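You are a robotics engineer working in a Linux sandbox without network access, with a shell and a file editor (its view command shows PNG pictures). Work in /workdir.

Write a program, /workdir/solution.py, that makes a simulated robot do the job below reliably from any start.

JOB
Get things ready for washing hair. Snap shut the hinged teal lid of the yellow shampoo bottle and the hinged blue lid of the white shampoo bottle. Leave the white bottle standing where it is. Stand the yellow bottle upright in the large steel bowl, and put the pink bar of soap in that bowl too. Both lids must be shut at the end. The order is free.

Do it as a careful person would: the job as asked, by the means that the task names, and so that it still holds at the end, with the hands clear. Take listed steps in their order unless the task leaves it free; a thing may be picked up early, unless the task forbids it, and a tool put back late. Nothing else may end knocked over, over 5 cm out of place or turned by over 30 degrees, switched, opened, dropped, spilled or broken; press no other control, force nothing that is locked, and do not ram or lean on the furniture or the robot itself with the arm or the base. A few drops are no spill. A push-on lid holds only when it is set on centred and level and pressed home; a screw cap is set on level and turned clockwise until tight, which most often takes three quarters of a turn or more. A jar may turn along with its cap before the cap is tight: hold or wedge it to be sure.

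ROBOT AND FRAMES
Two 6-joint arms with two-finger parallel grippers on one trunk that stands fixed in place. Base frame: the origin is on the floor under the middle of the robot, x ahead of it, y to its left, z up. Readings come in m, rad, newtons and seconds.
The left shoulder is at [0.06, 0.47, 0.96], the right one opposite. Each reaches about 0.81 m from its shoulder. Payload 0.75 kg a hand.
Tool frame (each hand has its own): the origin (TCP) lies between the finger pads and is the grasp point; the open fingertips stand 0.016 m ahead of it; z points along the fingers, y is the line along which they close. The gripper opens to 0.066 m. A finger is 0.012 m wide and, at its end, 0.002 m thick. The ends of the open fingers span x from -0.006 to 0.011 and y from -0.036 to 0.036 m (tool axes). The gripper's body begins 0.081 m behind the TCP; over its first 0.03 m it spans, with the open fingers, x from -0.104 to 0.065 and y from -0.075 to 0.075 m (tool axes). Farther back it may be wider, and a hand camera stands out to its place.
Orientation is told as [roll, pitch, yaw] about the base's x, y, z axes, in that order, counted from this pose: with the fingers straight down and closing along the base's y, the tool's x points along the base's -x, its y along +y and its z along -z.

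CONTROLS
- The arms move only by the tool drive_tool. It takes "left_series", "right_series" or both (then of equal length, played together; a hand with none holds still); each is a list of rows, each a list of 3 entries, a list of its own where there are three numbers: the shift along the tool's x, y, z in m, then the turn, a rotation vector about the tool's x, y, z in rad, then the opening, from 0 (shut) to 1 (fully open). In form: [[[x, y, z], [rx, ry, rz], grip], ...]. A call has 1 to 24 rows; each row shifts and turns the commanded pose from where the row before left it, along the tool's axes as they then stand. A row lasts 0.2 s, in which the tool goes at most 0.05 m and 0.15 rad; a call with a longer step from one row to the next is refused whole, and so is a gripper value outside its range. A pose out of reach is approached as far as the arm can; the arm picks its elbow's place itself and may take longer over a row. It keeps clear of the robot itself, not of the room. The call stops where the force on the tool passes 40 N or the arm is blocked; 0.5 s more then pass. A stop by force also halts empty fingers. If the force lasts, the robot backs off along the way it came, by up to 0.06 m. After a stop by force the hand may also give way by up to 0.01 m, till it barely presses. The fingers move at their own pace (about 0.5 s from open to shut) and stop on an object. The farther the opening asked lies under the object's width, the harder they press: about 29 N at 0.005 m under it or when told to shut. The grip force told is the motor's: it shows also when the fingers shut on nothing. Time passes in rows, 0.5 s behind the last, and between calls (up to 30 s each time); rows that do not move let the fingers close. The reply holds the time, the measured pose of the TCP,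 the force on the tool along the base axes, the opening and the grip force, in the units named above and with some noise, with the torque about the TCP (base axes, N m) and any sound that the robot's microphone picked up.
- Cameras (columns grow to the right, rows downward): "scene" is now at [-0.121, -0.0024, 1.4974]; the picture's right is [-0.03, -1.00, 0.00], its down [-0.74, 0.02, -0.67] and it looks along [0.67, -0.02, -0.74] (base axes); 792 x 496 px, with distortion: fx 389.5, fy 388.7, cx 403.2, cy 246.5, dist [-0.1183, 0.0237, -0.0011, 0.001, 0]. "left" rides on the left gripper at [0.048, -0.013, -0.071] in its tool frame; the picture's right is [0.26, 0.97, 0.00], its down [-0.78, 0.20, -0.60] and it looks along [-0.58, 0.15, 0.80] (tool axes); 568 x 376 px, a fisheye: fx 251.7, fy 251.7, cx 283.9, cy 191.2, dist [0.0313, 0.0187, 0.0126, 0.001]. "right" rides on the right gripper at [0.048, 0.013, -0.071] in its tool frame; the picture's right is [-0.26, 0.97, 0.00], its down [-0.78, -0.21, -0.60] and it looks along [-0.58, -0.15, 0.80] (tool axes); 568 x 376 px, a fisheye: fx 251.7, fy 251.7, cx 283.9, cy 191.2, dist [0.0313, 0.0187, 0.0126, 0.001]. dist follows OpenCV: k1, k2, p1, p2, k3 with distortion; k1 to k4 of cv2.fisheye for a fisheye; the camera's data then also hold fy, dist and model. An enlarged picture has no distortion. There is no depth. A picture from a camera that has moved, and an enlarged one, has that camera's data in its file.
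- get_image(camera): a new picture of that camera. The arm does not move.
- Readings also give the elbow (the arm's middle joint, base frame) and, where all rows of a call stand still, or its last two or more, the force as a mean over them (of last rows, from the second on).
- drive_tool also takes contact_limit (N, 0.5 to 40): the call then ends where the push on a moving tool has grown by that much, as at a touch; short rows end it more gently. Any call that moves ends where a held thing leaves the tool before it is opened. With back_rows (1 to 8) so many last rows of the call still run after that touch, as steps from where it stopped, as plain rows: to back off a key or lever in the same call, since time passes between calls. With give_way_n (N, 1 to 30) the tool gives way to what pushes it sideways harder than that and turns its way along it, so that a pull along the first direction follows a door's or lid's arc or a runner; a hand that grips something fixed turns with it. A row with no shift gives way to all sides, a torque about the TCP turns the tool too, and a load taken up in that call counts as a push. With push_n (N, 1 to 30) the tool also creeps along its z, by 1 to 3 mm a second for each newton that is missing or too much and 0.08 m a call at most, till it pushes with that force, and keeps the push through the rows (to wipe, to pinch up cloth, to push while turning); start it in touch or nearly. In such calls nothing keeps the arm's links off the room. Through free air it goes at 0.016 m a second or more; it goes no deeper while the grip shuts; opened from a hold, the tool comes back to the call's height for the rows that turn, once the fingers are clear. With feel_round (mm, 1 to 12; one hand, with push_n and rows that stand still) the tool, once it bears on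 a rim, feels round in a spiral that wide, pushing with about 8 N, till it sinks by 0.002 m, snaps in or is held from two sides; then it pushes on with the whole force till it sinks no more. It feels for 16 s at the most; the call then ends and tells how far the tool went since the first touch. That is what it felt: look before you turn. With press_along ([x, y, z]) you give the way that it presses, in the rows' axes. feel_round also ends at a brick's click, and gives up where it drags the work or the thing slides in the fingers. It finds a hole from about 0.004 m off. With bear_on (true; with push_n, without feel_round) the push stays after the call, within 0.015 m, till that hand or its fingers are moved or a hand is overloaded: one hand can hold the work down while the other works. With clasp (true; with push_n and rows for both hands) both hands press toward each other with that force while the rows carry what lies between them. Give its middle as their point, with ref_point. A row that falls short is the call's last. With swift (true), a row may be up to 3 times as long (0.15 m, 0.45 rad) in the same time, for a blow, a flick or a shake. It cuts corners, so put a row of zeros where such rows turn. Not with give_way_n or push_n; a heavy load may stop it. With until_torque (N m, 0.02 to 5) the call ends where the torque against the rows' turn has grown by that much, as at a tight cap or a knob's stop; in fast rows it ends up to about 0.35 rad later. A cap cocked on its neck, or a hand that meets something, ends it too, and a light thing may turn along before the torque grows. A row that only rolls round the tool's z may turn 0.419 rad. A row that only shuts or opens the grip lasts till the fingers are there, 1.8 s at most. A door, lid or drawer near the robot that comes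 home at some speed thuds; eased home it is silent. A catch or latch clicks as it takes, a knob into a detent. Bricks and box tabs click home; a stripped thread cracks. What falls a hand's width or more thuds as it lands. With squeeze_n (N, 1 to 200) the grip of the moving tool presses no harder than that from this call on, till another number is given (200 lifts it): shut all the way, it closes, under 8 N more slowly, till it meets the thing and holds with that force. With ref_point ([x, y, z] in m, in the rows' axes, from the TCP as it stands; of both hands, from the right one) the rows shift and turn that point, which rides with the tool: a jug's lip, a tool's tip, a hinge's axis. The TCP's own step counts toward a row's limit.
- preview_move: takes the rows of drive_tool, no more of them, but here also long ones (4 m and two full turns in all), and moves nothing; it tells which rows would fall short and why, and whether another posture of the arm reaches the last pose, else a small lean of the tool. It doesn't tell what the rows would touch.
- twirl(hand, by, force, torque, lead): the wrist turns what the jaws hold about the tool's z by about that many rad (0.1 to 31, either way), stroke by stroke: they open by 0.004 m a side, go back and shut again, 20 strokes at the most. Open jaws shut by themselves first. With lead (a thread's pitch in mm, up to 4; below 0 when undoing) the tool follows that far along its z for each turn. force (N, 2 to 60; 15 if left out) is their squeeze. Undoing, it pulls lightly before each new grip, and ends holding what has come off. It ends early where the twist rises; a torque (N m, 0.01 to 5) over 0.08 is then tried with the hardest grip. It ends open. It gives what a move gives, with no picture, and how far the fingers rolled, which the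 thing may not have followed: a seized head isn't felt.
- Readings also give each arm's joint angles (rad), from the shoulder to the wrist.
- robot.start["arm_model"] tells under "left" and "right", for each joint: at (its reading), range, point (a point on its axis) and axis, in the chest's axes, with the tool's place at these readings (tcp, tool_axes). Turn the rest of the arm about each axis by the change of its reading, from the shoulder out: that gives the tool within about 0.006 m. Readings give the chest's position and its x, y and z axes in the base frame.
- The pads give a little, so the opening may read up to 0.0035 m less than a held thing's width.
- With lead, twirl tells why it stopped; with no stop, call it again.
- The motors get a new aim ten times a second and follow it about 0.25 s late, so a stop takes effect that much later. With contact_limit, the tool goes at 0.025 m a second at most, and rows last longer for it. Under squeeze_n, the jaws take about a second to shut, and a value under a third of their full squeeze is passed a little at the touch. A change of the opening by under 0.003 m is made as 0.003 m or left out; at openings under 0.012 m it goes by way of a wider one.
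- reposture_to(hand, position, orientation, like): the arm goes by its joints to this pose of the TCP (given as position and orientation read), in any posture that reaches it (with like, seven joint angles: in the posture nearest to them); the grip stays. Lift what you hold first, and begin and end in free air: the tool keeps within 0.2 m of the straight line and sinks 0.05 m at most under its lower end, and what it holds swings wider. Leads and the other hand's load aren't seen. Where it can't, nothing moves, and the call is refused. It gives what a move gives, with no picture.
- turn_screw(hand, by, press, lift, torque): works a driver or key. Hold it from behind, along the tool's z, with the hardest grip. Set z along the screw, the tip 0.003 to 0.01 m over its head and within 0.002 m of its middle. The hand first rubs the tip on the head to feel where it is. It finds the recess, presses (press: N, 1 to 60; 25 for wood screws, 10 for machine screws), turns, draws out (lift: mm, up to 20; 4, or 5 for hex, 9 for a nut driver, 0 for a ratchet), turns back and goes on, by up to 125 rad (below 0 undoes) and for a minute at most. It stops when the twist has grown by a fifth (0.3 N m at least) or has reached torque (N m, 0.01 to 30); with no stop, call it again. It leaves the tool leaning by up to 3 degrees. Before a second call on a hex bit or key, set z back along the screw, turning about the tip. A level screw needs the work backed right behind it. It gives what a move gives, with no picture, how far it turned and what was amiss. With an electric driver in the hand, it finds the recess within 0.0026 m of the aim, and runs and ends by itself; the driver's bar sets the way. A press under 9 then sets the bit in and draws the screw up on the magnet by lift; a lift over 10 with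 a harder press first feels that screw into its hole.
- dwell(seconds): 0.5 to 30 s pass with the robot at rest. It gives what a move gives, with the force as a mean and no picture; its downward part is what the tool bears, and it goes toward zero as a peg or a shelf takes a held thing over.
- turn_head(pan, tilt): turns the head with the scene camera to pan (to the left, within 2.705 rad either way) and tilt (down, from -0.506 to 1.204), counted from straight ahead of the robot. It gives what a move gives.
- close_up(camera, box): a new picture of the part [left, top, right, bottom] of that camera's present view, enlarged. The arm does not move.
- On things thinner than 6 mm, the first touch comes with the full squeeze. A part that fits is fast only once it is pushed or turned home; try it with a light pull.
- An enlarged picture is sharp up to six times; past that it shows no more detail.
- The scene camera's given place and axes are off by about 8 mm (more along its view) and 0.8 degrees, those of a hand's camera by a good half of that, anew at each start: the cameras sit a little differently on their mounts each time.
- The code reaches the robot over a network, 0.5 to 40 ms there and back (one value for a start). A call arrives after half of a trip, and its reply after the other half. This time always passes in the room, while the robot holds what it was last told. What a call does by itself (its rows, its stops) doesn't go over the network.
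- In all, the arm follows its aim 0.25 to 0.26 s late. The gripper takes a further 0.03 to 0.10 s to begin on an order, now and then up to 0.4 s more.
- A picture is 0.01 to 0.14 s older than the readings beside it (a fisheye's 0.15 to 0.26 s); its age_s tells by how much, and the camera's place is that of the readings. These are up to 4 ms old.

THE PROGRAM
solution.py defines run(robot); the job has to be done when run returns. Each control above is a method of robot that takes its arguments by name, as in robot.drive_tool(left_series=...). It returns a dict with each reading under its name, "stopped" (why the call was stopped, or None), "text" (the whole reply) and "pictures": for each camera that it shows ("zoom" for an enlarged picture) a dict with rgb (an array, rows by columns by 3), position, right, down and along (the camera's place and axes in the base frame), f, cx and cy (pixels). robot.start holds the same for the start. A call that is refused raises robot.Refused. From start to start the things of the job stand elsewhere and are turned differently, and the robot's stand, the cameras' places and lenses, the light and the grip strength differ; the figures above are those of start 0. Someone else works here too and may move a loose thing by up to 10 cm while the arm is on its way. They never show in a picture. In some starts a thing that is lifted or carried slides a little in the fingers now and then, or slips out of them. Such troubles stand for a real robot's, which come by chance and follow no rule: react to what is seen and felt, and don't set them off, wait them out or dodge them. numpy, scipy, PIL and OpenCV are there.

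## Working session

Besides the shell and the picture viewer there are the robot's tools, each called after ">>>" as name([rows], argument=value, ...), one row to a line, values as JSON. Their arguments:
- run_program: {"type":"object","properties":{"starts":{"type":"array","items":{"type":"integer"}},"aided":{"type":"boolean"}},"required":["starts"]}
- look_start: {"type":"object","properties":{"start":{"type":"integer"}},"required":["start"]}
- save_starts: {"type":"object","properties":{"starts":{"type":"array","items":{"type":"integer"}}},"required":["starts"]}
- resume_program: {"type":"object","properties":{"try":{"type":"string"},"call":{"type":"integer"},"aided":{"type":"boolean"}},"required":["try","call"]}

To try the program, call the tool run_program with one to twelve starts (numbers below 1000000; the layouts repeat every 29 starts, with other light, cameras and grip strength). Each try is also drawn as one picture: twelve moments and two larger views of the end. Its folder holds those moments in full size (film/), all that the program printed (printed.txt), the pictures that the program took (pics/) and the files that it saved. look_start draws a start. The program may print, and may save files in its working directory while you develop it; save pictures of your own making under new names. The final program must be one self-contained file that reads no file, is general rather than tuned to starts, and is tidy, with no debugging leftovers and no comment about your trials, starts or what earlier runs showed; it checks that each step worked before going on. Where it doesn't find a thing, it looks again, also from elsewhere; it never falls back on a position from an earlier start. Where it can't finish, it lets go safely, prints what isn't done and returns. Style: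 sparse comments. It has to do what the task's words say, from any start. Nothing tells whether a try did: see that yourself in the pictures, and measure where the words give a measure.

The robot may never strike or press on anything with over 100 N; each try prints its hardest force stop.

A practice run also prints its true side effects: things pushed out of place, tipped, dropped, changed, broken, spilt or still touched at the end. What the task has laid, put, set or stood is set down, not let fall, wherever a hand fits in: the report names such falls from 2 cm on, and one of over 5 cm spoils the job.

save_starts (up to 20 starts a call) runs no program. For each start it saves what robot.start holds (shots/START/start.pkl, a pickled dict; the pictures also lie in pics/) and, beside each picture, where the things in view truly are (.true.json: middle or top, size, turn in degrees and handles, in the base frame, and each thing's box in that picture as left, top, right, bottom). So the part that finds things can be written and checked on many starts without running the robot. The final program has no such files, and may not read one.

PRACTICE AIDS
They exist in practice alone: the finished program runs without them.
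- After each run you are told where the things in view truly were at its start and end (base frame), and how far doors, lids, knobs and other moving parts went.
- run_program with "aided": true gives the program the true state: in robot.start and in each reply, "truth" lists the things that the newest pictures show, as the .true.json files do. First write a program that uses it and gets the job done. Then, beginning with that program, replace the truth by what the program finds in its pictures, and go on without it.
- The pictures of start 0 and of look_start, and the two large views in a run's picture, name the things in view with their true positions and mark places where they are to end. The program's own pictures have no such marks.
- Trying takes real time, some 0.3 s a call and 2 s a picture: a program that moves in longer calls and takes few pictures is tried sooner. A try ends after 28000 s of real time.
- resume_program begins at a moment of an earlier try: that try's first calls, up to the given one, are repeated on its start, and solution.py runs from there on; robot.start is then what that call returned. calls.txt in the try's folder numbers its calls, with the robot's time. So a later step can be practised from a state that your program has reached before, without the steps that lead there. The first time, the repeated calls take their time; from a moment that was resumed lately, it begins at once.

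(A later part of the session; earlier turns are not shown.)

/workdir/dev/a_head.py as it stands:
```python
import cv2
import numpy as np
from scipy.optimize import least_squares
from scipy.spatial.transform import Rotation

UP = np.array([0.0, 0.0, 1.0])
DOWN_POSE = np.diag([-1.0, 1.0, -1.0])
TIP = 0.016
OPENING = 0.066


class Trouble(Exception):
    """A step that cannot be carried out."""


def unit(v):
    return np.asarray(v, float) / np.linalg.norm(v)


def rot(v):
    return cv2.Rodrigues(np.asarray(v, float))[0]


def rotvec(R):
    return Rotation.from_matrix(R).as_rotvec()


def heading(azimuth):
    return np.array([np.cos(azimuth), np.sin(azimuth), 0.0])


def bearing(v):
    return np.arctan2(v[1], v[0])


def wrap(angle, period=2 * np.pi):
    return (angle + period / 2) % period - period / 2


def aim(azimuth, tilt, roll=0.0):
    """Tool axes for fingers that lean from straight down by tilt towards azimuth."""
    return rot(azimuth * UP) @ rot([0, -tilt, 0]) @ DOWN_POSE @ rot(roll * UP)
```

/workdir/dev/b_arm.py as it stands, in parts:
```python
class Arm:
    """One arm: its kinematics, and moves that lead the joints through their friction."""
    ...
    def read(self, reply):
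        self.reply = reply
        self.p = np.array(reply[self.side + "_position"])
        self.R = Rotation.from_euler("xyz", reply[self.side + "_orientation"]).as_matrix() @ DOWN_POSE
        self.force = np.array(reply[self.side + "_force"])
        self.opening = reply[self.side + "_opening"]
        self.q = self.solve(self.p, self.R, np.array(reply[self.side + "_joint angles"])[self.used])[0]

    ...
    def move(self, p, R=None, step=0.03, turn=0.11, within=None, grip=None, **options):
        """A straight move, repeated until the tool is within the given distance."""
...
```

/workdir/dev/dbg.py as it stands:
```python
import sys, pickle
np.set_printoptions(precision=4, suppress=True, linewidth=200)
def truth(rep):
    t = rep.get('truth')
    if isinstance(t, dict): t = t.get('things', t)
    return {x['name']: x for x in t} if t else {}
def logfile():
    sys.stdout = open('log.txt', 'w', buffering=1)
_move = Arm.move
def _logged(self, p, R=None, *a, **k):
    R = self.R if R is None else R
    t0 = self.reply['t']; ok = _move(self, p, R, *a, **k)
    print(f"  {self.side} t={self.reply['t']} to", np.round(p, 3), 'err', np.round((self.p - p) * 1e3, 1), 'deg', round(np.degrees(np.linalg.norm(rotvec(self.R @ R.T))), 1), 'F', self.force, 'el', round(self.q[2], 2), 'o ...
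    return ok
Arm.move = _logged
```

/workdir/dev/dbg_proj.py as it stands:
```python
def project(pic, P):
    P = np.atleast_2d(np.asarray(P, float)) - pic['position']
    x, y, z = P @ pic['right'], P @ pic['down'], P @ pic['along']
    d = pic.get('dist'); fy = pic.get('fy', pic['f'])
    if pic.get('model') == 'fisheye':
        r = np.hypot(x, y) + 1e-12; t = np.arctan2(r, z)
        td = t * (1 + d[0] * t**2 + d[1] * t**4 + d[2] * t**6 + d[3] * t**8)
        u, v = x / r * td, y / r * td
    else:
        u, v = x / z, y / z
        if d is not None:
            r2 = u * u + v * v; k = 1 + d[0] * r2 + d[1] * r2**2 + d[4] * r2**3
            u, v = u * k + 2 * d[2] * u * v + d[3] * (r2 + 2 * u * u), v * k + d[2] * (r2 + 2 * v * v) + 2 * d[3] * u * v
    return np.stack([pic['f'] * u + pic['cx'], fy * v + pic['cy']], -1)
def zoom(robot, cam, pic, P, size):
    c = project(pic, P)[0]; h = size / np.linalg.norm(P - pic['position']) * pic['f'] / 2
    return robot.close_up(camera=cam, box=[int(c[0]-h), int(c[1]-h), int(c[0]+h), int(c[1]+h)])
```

View /workdir/pics/a.png

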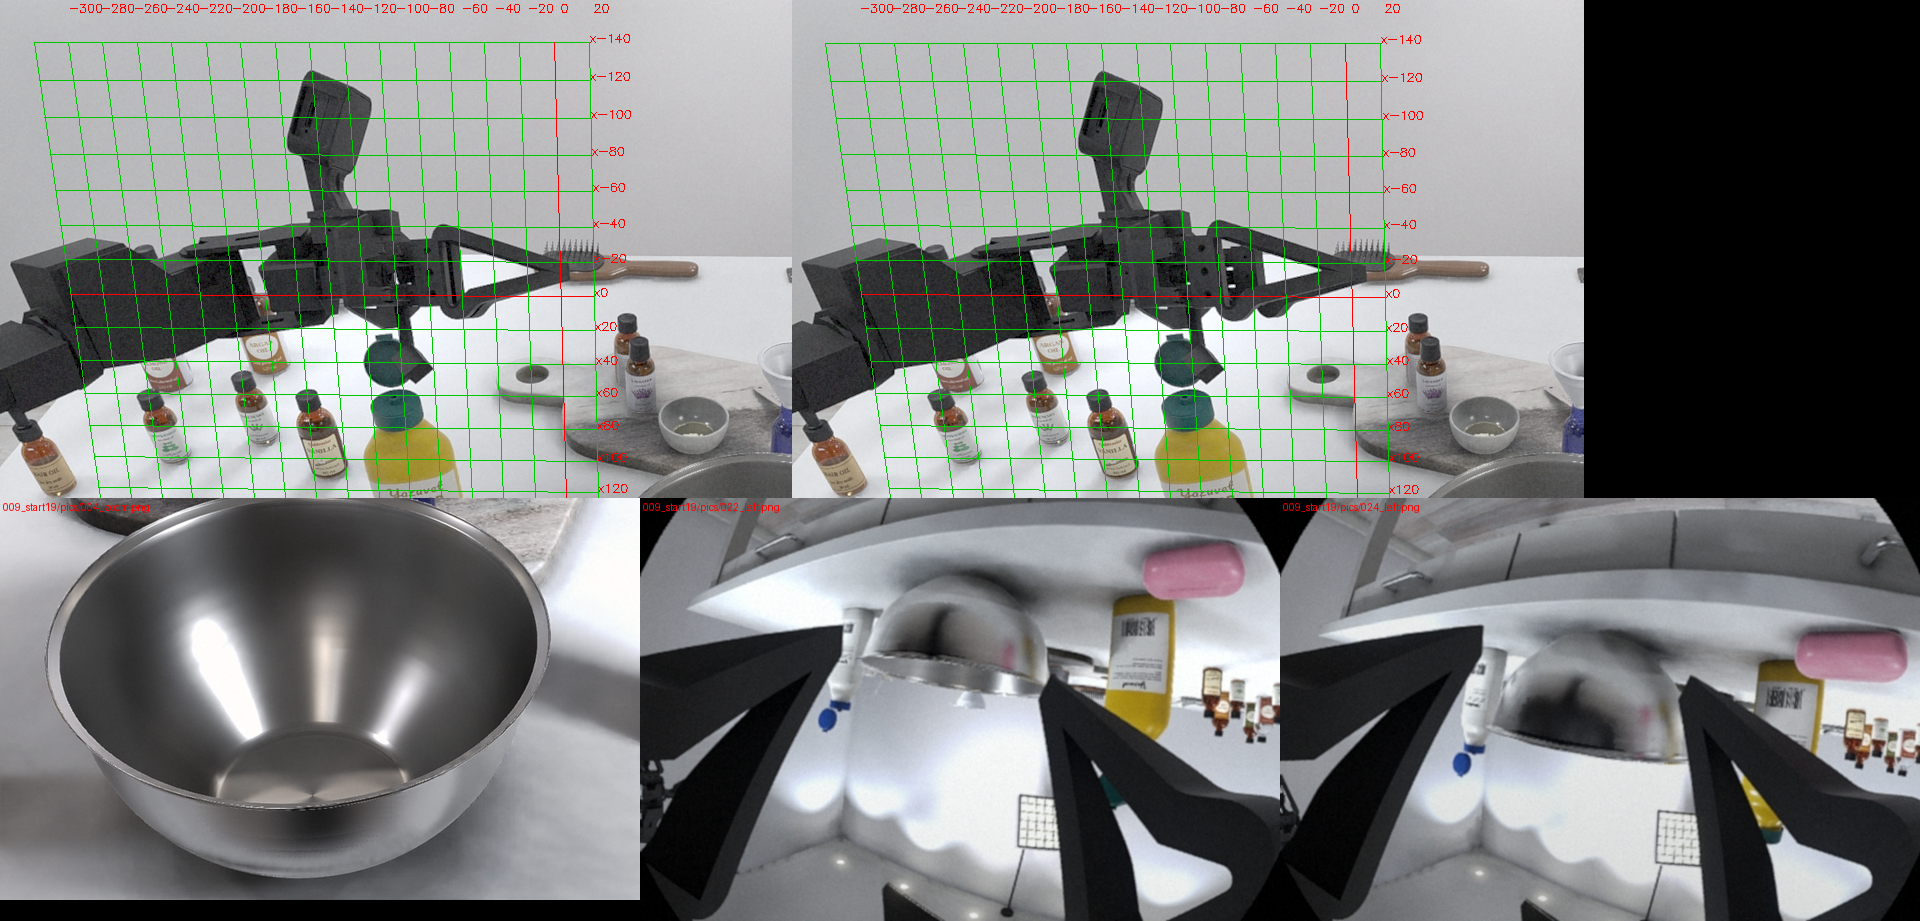

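```bash
cd /workdir
cat > dev/e7.py <<'E'
def run(robot):
    logfile()
    L, R = Arm(robot, 'left'), Arm(robot, 'right')
    for A in (L, R): A.move(np.array([.25, .52 * A.sign, 1.2]), aim(0, 0))
    robot.turn_head(pan=0, tilt=.8)
    rep = robot.get_image(camera='scene'); pic = rep['pictures']['scene']; T = truth(rep)
    W = np.array(T['shampoo bottle flip lid']['pivot']) + [.021, 0, 0]
    Y = np.array(T['junior shampoo bottle']['centre']); Y[2] = 1.046
    out = {'T': T, 'scene': pic}
    for n, P, s in (('W', W, .14), ('Y', Y, .14), ('Yall', Y - [0, 0, .07], .28), ('B', np.array(T['steel mixing bowl']['centre']) + [0, 0, .02], .27), ('S', np.array(T['bar of soap']['centre']), .14)):
        out[n] = zoom(robot, 'scene', pic, P, s)['pictures']['zoom']
    pickle.dump(out, open('shape.pkl', 'wb'))
    sys.stdout.flush()
E
cat dev/a_head.py dev/b_arm.py dev/dbg.py dev/dbg_proj.py dev/e7.py > solution.py
```

```text
(no output)
```

>>> run_program(starts=[2,4,7,8,20,22], aided=true)

```text
start 2: the program ran to its end; ended at 4 s after 9 calls; force stops 0; side effects: none; picture: runs/011_start2/film.png
truly, at the start (base frame, m): shampoo bottle flip lid middle [0.452, -0.29, 1.066], turned to 100.0 degrees (shut 0.0, open 150.0); junior shampoo bottle flip lid middle [0.558, 0.253, 1.064], turned to 110.0 degrees (shut 0.0, open 150.0); junior shampoo bottle middle [0.527, 0.245, 0.947], turned -76.0 degrees; steel mixing bowl middle [0.422, -0.066, 0.912], turned 176.0 degrees; bar of soap middle [0.358, 0.247, 0.865], turned -94.0 degrees; shampoo bottle middle [0.48, -0.29, 0.947], turned 90.0 degrees; bottle cap middle [0.675, 0.39, 0.94], turned -72.0 degrees; left bulb wall of the serum bottle middle [0.641, 0.663, 0.948], slid to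 -0.0 (shut 0.0, open 0.004); right bulb wall of the serum bottle middle [0.639, 0.667, 0.948], slid to -0.0 (shut 0.0, open 0.004)
truly, at the end (base frame, m): shampoo bottle flip lid middle [0.452, -0.29, 1.066], turned to 100.0 degrees (shut 0.0, open 150.0); junior shampoo bottle flip lid middle [0.558, 0.253, 1.064], turned to 110.0 degrees (shut 0.0, open 150.0); junior shampoo bottle middle [0.527, 0.245, 0.947], turned -76.0 degrees; steel mixing bowl middle [0.422, -0.066, 0.912], turned 176.0 degrees; bar of soap middle [0.358, 0.247, 0.865], turned -94.0 degrees; shampoo bottle middle [0.48, -0.29, 0.947], turned 90.0 degrees
truly, parts that move: shampoo bottle flip lid turns from 0 (shut) to 150 (open) degrees: 100 at the start, 100 to 100 on the way, 100 at the end; junior shampoo bottle flip lid turns from 0 (shut) to 150 (open) degrees: 110 at the start, 110 to 110 on the way, 110 at the end; left bulb wall of the serum bottle slides from 0 (shut) to 4 (open) mm: -0 at the start, -0 to -0 on the way, -0 at the end; right bulb wall of the serum bottle slides from 0 (shut) to 4 (open) mm: -0 at the start, -0 to -0 on the way, -0 at the end

start 4: the program ran to its end; ended at 4 s after 9 calls; force stops 0; side effects: none; picture: runs/011_start4/film.png
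truly, at the start (base frame, m): shampoo bottle flip lid middle [0.552, -0.29, 1.066], turned to 100.0 degrees (shut 0.0, open 150.0); junior shampoo bottle flip lid middle [0.632, 0.242, 1.064], turned to 110.0 degrees (shut 0.0, open 150.0); junior shampoo bottle middle [0.62, 0.213, 0.947], turned -22.0 degrees; steel mixing bowl middle [0.535, -0.093, 0.912], turned 90.0 degrees; bar of soap middle [0.443, 0.101, 0.865], turned -104.0 degrees
truly, at the end (base frame, m): shampoo bottle flip lid middle [0.552, -0.29, 1.066], turned to 100.0 degrees (shut 0.0, open 150.0); junior shampoo bottle flip lid middle [0.632, 0.242, 1.064], turned to 110.0 degrees (shut 0.0, open 150.0); junior shampoo bottle middle [0.62, 0.213, 0.947], turned -22.0 degrees; steel mixing bowl middle [0.535, -0.093, 0.912], turned 90.0 degrees; bar of soap middle [0.443, 0.101, 0.865], turned -104.0 degrees
truly, parts that move: shampoo bottle flip lid turns from 0 (shut) to 150 (open) degrees: 100 at the start, 100 to 100 on the way, 100 at the end; junior shampoo bottle flip lid turns from 0 (shut) to 150 (open) degrees: 110 at the start, 110 to 110 on the way, 110 at the end

start 7: the program ran to its end; ended at 6 s after 9 calls; force stops 0; side effects: none; picture: runs/011_start7/film.png
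truly, at the start (base frame, m): shampoo bottle flip lid middle [0.502, -0.19, 1.066], turned to 100.0 degrees (shut 0.0, open 150.0); junior shampoo bottle flip lid middle [0.511, 0.35, 1.064], turned to 110.0 degrees (shut 0.0, open 150.0); junior shampoo bottle middle [0.525, 0.322, 0.947], turned 26.0 degrees; steel mixing bowl middle [0.494, 0.036, 0.912], turned 91.0 degrees; bar of soap middle [0.394, 0.326, 0.865], turned 16.0 degrees; shampoo bottle middle [0.53, -0.19, 0.947], turned 90.0 degrees
truly, at the end (base frame, m): shampoo bottle flip lid middle [0.502, -0.19, 1.066], turned to 100.0 degrees (shut 0.0, open 150.0); junior shampoo bottle flip lid middle [0.511, 0.35, 1.064], turned to 110.0 degrees (shut 0.0, open 150.0); junior shampoo bottle middle [0.525, 0.322, 0.947], turned 26.0 degrees; steel mixing bowl middle [0.494, 0.036, 0.912], turned 91.0 degrees; bar of soap middle [0.394, 0.326, 0.865], turned 16.0 degrees
truly, parts that move: shampoo bottle flip lid turns from 0 (shut) to 150 (open) degrees: 100 at the start, 100 to 100 on the way, 100 at the end; junior shampoo bottle flip lid turns from 0 (shut) to 150 (open) degrees: 110 at the start, 110 to 110 on the way, 110 at the end

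start 8: the program ran to its end; ended at 6 s after 9 calls; force stops 0; side effects: none; picture: runs/011_start8/film.png
truly, at the start (base frame, m): shampoo bottle flip lid middle [0.502, -0.19, 1.066], turned to 100.0 degrees (shut 0.0, open 150.0); junior shampoo bottle flip lid middle [0.581, 0.283, 1.064], turned to 110.0 degrees (shut 0.0, open 150.0); junior shampoo bottle middle [0.608, 0.267, 0.947], turned 59.0 degrees; steel mixing bowl middle [0.52, 0.05, 0.912], turned -90.0 degrees; bar of soap middle [0.425, 0.391, 0.865], turned -58.0 degrees; shampoo bottle middle [0.53, -0.19, 0.947], turned 90.0 degrees
truly, at the end (base frame, m): shampoo bottle flip lid middle [0.502, -0.19, 1.066], turned to 100.0 degrees (shut 0.0, open 150.0); junior shampoo bottle flip lid middle [0.581, 0.283, 1.064], turned to 110.0 degrees (shut 0.0, open 150.0); junior shampoo bottle middle [0.608, 0.267, 0.947], turned 59.0 degrees; steel mixing bowl middle [0.52, 0.05, 0.912], turned -90.0 degrees; bar of soap middle [0.425, 0.391, 0.865], turned -58.0 degrees
truly, parts that move: shampoo bottle flip lid turns from 0 (shut) to 150 (open) degrees: 100 at the start, 100 to 100 on the way, 100 at the end; junior shampoo bottle flip lid turns from 0 (shut) to 150 (open) degrees: 110 at the start, 110 to 110 on the way, 110 at the end

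start 20: the program ran to its end; ended at 6 s after 9 calls; force stops 0; side effects: none; picture: runs/011_start20/film.png
truly, at the start (base frame, m): shampoo bottle flip lid middle [0.402, -0.34, 1.066], turned to 100.0 degrees (shut 0.0, open 150.0); junior shampoo bottle flip lid middle [0.433, 0.262, 1.064], turned to 110.0 degrees (shut 0.0, open 150.0); junior shampoo bottle middle [0.402, 0.265, 0.947], turned -95.0 degrees; steel mixing bowl middle [0.357, -0.122, 0.912], turned -86.0 degrees; bar of soap middle [0.334, 0.144, 0.865], turned -100.0 degrees; shampoo bottle middle [0.43, -0.34, 0.947], turned 90.0 degrees; left bulb wall of the serum bottle middle [0.591, 0.612, 0.948], slid to -0.0 (shut 0.0, open 0.004); right bulb wall of the serum bottle middle [0.589, 0.617, 0.948], slid to -0.0 (shut 0.0, open 0.004); funnel middle [0.614, -0.154, 0.963], turned -100.0 degrees; bottle cap middle [0.625, 0.34, 0.94], turned -72.0 degrees; dropper middle [0.59, 0.615, 0.898], turned -70.0 degrees; bottle cap middle [0.645, 0.515, 0.925], turned -65.0 degrees; hair oil bottle middle [0.59, 0.615, 0.889], turned -70.0 degrees
truly, at the end (base frame, m): shampoo bottle flip lid middle [0.402, -0.34, 1.066], turned to 100.0 degrees (shut 0.0, open 150.0); junior shampoo bottle flip lid middle [0.433, 0.262, 1.064], turned to 110.0 degrees (shut 0.0, open 150.0); junior shampoo bottle middle [0.402, 0.265, 0.947], turned -95.0 degrees; steel mixing bowl middle [0.357, -0.122, 0.912], turned -86.0 degrees; bar of soap middle [0.334, 0.144, 0.865], turned -100.0 degrees; shampoo bottle middle [0.43, -0.34, 0.947], turned 90.0 degrees; left bulb wall of the serum bottle middle [0.591, 0.612, 0.948], slid to -0.0 (shut 0.0, open 0.004)
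truly, parts that move: shampoo bottle flip lid turns from 0 (shut) to 150 (open) degrees: 100 at the start, 100 to 100 on the way, 100 at the end; junior shampoo bottle flip lid turns from 0 (shut) to 150 (open) degrees: 110 at the start, 110 to 110 on the way, 110 at the end; left bulb wall of the serum bottle slides from 0 (shut) to 4 (open) mm: -0 at the start, -0 to -0 on the way, -0 at the end; right bulb wall of the serum bottle slides from 0 (shut) to 4 (open) mm: -0 at the start, -0 to -0 on the way, -0 at the end

start 22: the program ran to its end; ended at 4 s after 9 calls; force stops 0; side effects: none; picture: runs/011_start22/film.png
truly, at the start (base frame, m): shampoo bottle flip lid middle [0.602, -0.34, 1.066], turned to 100.0 degrees (shut 0.0, open 150.0); junior shampoo bottle flip lid middle [0.546, 0.238, 1.064], turned to 110.0 degrees (shut 0.0, open 150.0); junior shampoo bottle middle [0.568, 0.26, 0.947], turned 135.0 degrees; steel mixing bowl middle [0.561, -0.099, 0.912], turned -14.0 degrees; bar of soap middle [0.49, 0.145, 0.865], turned -112.0 degrees; shampoo bottle middle [0.63, -0.34, 0.947], turned 90.0 degrees
truly, at the end (base frame, m): shampoo bottle flip lid middle [0.602, -0.34, 1.066], turned to 100.0 degrees (shut 0.0, open 150.0); junior shampoo bottle flip lid middle [0.546, 0.238, 1.064], turned to 110.0 degrees (shut 0.0, open 150.0); junior shampoo bottle middle [0.568, 0.26, 0.947], turned 135.0 degrees; steel mixing bowl middle [0.561, -0.099, 0.912], turned -14.0 degrees; bar of soap middle [0.49, 0.145, 0.865], turned -112.0 degrees
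truly, parts that move: shampoo bottle flip lid turns from 0 (shut) to 150 (open) degrees: 100 at the start, 100 to 100 on the way, 100 at the end; junior shampoo bottle flip lid turns from 0 (shut) to 150 (open) degrees: 110 at the start, 110 to 110 on the way, 110 at the end
```

```bash
cd /workdir && cat > dev/cols.py <<'E'
import pickle,glob,numpy as np,cv2
np.set_printoptions(precision=2,suppress=True,linewidth=200)
exec(open('dev/dbg_proj.py').read())
ims=[]
for f in sorted(glob.glob('runs/011_start*/shape.pkl')):
    d=pickle.load(open(f,'rb'))
    ims.append(np.hstack([d['Y']['rgb'][:,146:646],d['W']['rgb'][:,146:646],d['S']['rgb'][:,146:646]]))
m=np.vstack([np.hstack(ims[i:i+2]) for i in (0,2,4)])
cv2.imwrite('pics/a.png',cv2.resize(m,None,fx=.6,fy=.6,interpolation=cv2.INTER_AREA)[...,::-1])
# hue/sat statistics of saturated pixels inside the true boxes, all starts and cameras
import json
for name,h0,w in (('junior shampoo bottle',50,25),('junior shampoo bottle flip lid',178,35),('shampoo bottle flip lid',218,25),('bar of soap',340,30)):
    rows=[]
    for s in range(29):
        st=pickle.load(open(f'shots/{s}/start.pkl','rb'))
        for c in ('scene','left','right'):
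            im=st['pictures'][c]['rgb'].astype(np.float32)
            g=im.mean(2); sel=(g>np.percentile(g,60))&(im.max(2)<250); wb=np.median(im[sel]/g[sel][:,None],0)
            hsv=cv2.cvtColor(cv2.GaussianBlur(im/wb/255,(3,3),0).astype(np.float32),cv2.COLOR_RGB2HSV)
            for t in json.load(open(f'shots/{s}/pics/000_{c}.true.json'))['things']:
                if t['name']==name and 'box' in t:
                    l,tp,r,b=t['box']; p=hsv[max(tp,0):b,max(l,0):r].reshape(-1,3)
                    p=p[(np.abs((p[:,0]-h0+180)%360-180)<w)&(p[:,1]>.25)&(p[:,2]>.06)]
                    if len(p)>40: rows.append(np.r_[np.median(p,0),wb])
    rows=np.array(rows); print(name,len(rows)); print(np.percentile(rows,[0,10,50,90,100],axis=0))
E
python3 dev/cols.py
```

```text
junior shampoo bottle 57
[[44.04  0.52  0.29  0.94  0.98  0.92]
 [44.75  0.67  0.5   0.96  0.98  0.99]
 [45.85  0.74  0.59  0.99  0.99  1.02]
 [48.32  0.79  0.75  1.02  1.    1.04]
 [50.35  0.81  0.8   1.1   1.    1.06]]
junior shampoo bottle flip lid 38
[[176.33   0.3    0.13   0.94   0.98   0.92]
 [178.7    0.33   0.16   0.97   0.98   0.97]
 [183.95   0.38   0.21   0.99   0.99   1.02]
 [187.97   0.46   0.28   1.03   1.     1.04]
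 [190.13   0.53   0.36   1.1    1.     1.06]]
shampoo bottle flip lid 47
[[218.63   0.44   0.34   0.95   0.98   0.95]
 [219.72   0.62   0.39   0.97   0.98   0.99]
 [221.68   0.68   0.52   1.     0.99   1.01]
 [222.67   0.72   0.66   1.02   1.     1.04]
 [223.79   0.73   0.76   1.06   1.     1.06]]
bar of soap 61
[[336.21   0.28   0.32   0.94   0.98   0.92]
 [339.91   0.29   0.49   0.97   0.98   0.99]
 [344.26   0.33   0.63   0.99   0.99   1.02]
 [345.81   0.34   0.76   1.02   1.     1.04]
 [348.04   0.36   0.82   1.1    1.     1.06]]
```

View /workdir/pics/a.png

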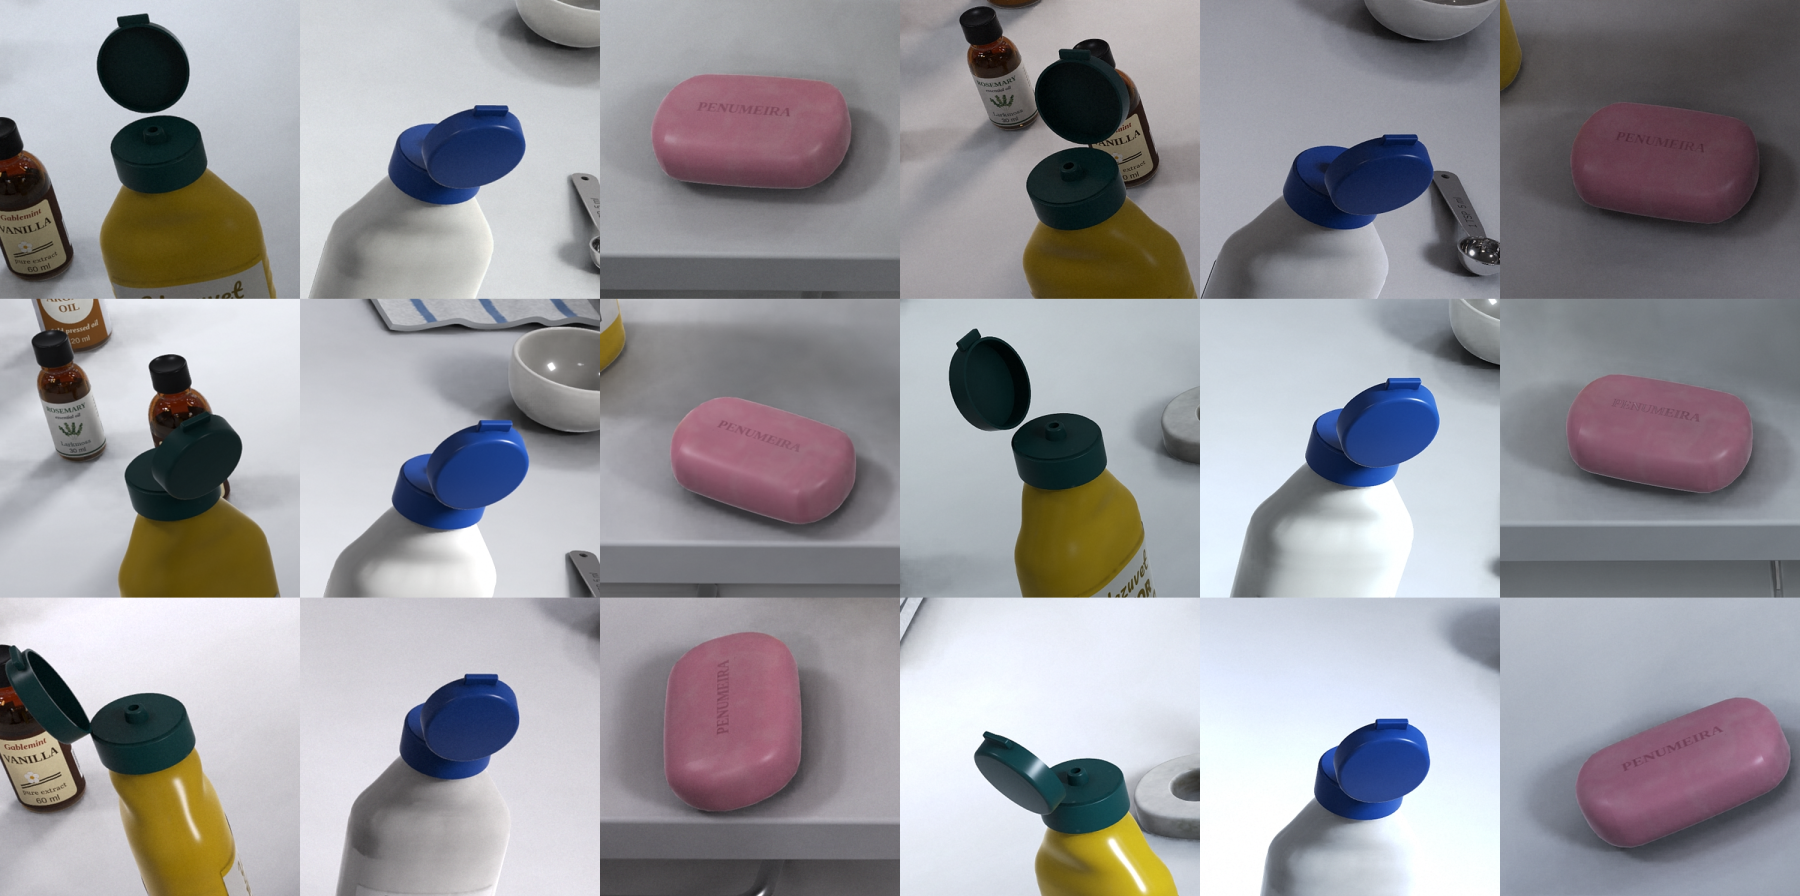

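```bash
cd /workdir; ls; ls dev; cat dev/a_head.py dev/b_arm.py dev/dbg.py dev/dbg_proj.py
```

```text
dev
pics
runs
shots
solution.py
start0
summ.py
a_head.py
an3.py
an6.py
b_arm.py
cols.py
dbg.py
dbg_proj.py
e1.py
e2.py
e3.py
e4.py
e5.py
e6.py
e7.py
lib0.py
mont.py
import cv2
import numpy as np
from scipy.optimize import least_squares
from scipy.spatial.transform import Rotation

UP = np.array([0.0, 0.0, 1.0])
DOWN_POSE = np.diag([-1.0, 1.0, -1.0])
TIP = 0.016
OPENING = 0.066


class Trouble(Exception):
    """A step that cannot be carried out."""


def unit(v):
    return np.asarray(v, float) / np.linalg.norm(v)


def rot(v):
    return cv2.Rodrigues(np.asarray(v, float))[0]


def rotvec(R):
    return Rotation.from_matrix(R).as_rotvec()


def heading(azimuth):
    return np.array([np.cos(azimuth), np.sin(azimuth), 0.0])


def bearing(v):
    return np.arctan2(v[1], v[0])


def wrap(angle, period=2 * np.pi):
    return (angle + period / 2) % period - period / 2


def aim(azimuth, tilt, roll=0.0):
    """Tool axes for fingers that lean from straight down by tilt towards azimuth."""
    return rot(azimuth * UP) @ rot([0, -tilt, 0]) @ DOWN_POSE @ rot(roll * UP)


class Arm:
    """One arm: its kinematics, and moves that lead the joints through their friction."""

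    MIN_ELBOW = 0.66

    def __init__(self, robot, side):
        self.robot, self.side = robot, side
        self.sign = 1 if side == "left" else -1
        model, chest = robot.start["arm_model"][side], np.array(robot.start["chest position"])
        self.used = [i for i, (lo, hi) in enumerate(model["range"]) if hi > lo]
        self.q0 = np.array(model["at"])[self.used]
        self.lo, self.hi = np.array(model["range"])[self.used].T
        self.points = np.array(model["point"])[self.used] + chest
        self.axes = [unit(model["axis"][i]) for i in self.used]
        self.p0 = np.array(model["tcp"]) + chest
        self.R0 = Rotation.from_matrix(np.array(model["tool_axes"]).T).as_matrix()
        self.shoulder = self.points[1]
        self.grip = 1.0
        self.read(robot.start)
        self.command = self.q.copy()
        self.lead = np.zeros(6)

    def read(self, reply):
        self.reply = reply
        self.p = np.array(reply[self.side + "_position"])
        self.R = Rotation.from_euler("xyz", reply[self.side + "_orientation"]).as_matrix() @ DOWN_POSE
        self.force = np.array(reply[self.side + "_force"])
        self.opening = reply[self.side + "_opening"]
        self.q = self.solve(self.p, self.R, np.array(reply[self.side + "_joint angles"])[self.used])[0]

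    def chain(self, q):
        R, t, axes, points = np.eye(3), np.zeros(3), [], []
        for axis, point, turn in zip(self.axes, self.points, q - self.q0):
            axes.append(R @ axis)
            points.append(R @ point + t)
            step = rot(axis * turn)
            t = t + R @ (point - step @ point)
            R = R @ step
        return R @ self.p0 + t, R @ self.R0, np.array(axes), np.array(points)

    def pose(self, q):
        return self.chain(q)[:2]

    def solve(self, p, R, q):
        for _ in range(40):
            here, turned, axes, points = self.chain(q)
            error = np.r_[p - here, 0.2 * rotvec(R @ turned.T)]
            if np.linalg.norm(error) < 5e-5:
                break
            J = np.vstack([np.cross(axes, here - points).T, 0.2 * axes.T])
            step = np.linalg.solve(J.T @ J + 2e-5 * np.eye(6), J.T @ error)
            q = np.clip(q + step * min(1.0, 0.4 / np.abs(step).max()), self.lo, self.hi)
        return q, np.linalg.norm(error)

    def friction(self, q):
        """Each joint's sag and the half-width of its dead band."""
        p, _, _, points = self.chain(q)
        out = heading(bearing(points[4] - self.shoulder))
        lever = (np.array([points[2], points[4], p]) - self.shoulder) @ out @ [0.35, 0.4, 0.25]
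        return (np.array([0, 40 * lever, 0, 0, 3, 0]) / 1000,
                np.array([3.5, 10.5 + 23 * lever, 8.5, 4.5, 5, 4.5]) / 1000)

    def track(self, way, step, turn, q=None):
        """Joint angles along straight lines through the poses of way."""
        q = self.q if q is None else q
        p, R = self.pose(q)
        track = []
        for goal, axes in way:
            swing = rotvec(axes @ R.T)
            count = int(max(np.linalg.norm(goal - p) / step, np.linalg.norm(swing) / turn)) + 1
            for part in np.arange(1, count + 1) / count:
                q, miss = self.solve(p + part * (goal - p), rot(part * swing) @ R, q)
                if miss > 0.002:
                    raise Trouble(f"the {self.side} arm cannot reach there")
                track.append(q)
            p, R = goal, axes
        return track

    def send(self, commands, grip=None, **options):
        """Drive through joint commands; False if the call was stopped."""
        self.grip = self.grip if grip is None else grip
        p, R = self.pose(self.command)
        rows = []
        for goal, axes in map(self.pose, commands):
            swing = rotvec(R.T @ axes)
            count = int(max(np.linalg.norm(goal - p) / 0.048, np.linalg.norm(swing) / 0.145)) + 1
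            for _ in range(count):
                rows.append([(R.T @ (goal - p) / count).tolist(), (swing / count).tolist(), self.grip])
                R = R @ rot(swing / count)
            p = goal
        for first in range(0, len(rows), 24):
            self.read(self.robot.drive_tool(**{self.side + "_series": rows[first:first + 24]}, **options))
            if self.reply["stopped"]:
                sag, band = self.friction(self.q)
                self.command, self.lead = self.q.copy(), np.clip(sag / band, -1, 1)
                return False
        self.command = commands[-1]
        return True

    def follow(self, track, grip=None, **options):
        commands, last, lead = [], self.q, self.lead.copy()
        for i, q in enumerate(track):
            ahead = (track[min(i + 1, len(track) - 1)] - last)
            lead = np.where(np.abs(ahead) > 0.002, np.sign(ahead), lead)
            sag, band = self.friction(q)
            if i == 0 and np.any(np.abs(lead - self.lead)[:3] > 0.5):
                commands.append(self.q - self.friction(self.q)[0] + 0.9 * lead * band)
            commands.append(q - sag + lead * band)
            last = q
        self.lead = lead
        if not self.send(commands, grip, **options):
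            return False
        self.settle()
        return True

    def settle(self):
        sag, band = self.friction(self.q)
        self.command = self.q - sag + self.lead * band

    def move(self, p, R=None, step=0.03, turn=0.11, within=None, grip=None, **options):
        """A straight move, repeated until the tool is within the given distance."""
        R = self.R if R is None else R
        for _ in range(4):
            if not self.follow(self.track([(p, R)], step, turn), grip, **options):
                return False
            if within is None or np.linalg.norm(self.p - p) < within:
                break
        return True

    def set_grip(self, grip, **options):
        return self.send([self.command] * 2, grip, **options)


import sys, pickle
np.set_printoptions(precision=4, suppress=True, linewidth=200)
def truth(rep):
    t = rep.get('truth')
    if isinstance(t, dict): t = t.get('things', t)
    return {x['name']: x for x in t} if t else {}
def logfile():
    sys.stdout = open('log.txt', 'w', buffering=1)
_move = Arm.move
def _logged(self, p, R=None, *a, **k):
    R = self.R if R is None else R
    t0 = self.reply['t']; ok = _move(self, p, R, *a, **k)
    print(f"  {self.side} t={self.reply['t']} to", np.round(p, 3), 'err', np.round((self.p - p) * 1e3, 1), 'deg', round(np.degrees(np.linalg.norm(rotvec(self.R @ R.T))), 1), 'F', self.force, 'el', round(self.q[2], 2), 'op', self.opening, self.reply['stopped'] or '')
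    return ok
Arm.move = _logged
def project(pic, P):
    P = np.atleast_2d(np.asarray(P, float)) - pic['position']
    x, y, z = P @ pic['right'], P @ pic['down'], P @ pic['along']
    d = pic.get('dist'); fy = pic.get('fy', pic['f'])
    if pic.get('model') == 'fisheye':
        r = np.hypot(x, y) + 1e-12; t = np.arctan2(r, z)
        td = t * (1 + d[0] * t**2 + d[1] * t**4 + d[2] * t**6 + d[3] * t**8)
        u, v = x / r * td, y / r * td
    else:
        u, v = x / z, y / z
        if d is not None:
            r2 = u * u + v * v; k = 1 + d[0] * r2 + d[1] * r2**2 + d[4] * r2**3
            u, v = u * k + 2 * d[2] * u * v + d[3] * (r2 + 2 * u * u), v * k + d[2] * (r2 + 2 * v * v) + 2 * d[3] * u * v
    return np.stack([pic['f'] * u + pic['cx'], fy * v + pic['cy']], -1)
def zoom(robot, cam, pic, P, size):
    c = project(pic, P)[0]; h = size / np.linalg.norm(P - pic['position']) * pic['f'] / 2
    return robot.close_up(camera=cam, box=[int(c[0]-h), int(c[1]-h), int(c[0]+h), int(c[1]+h)])
```

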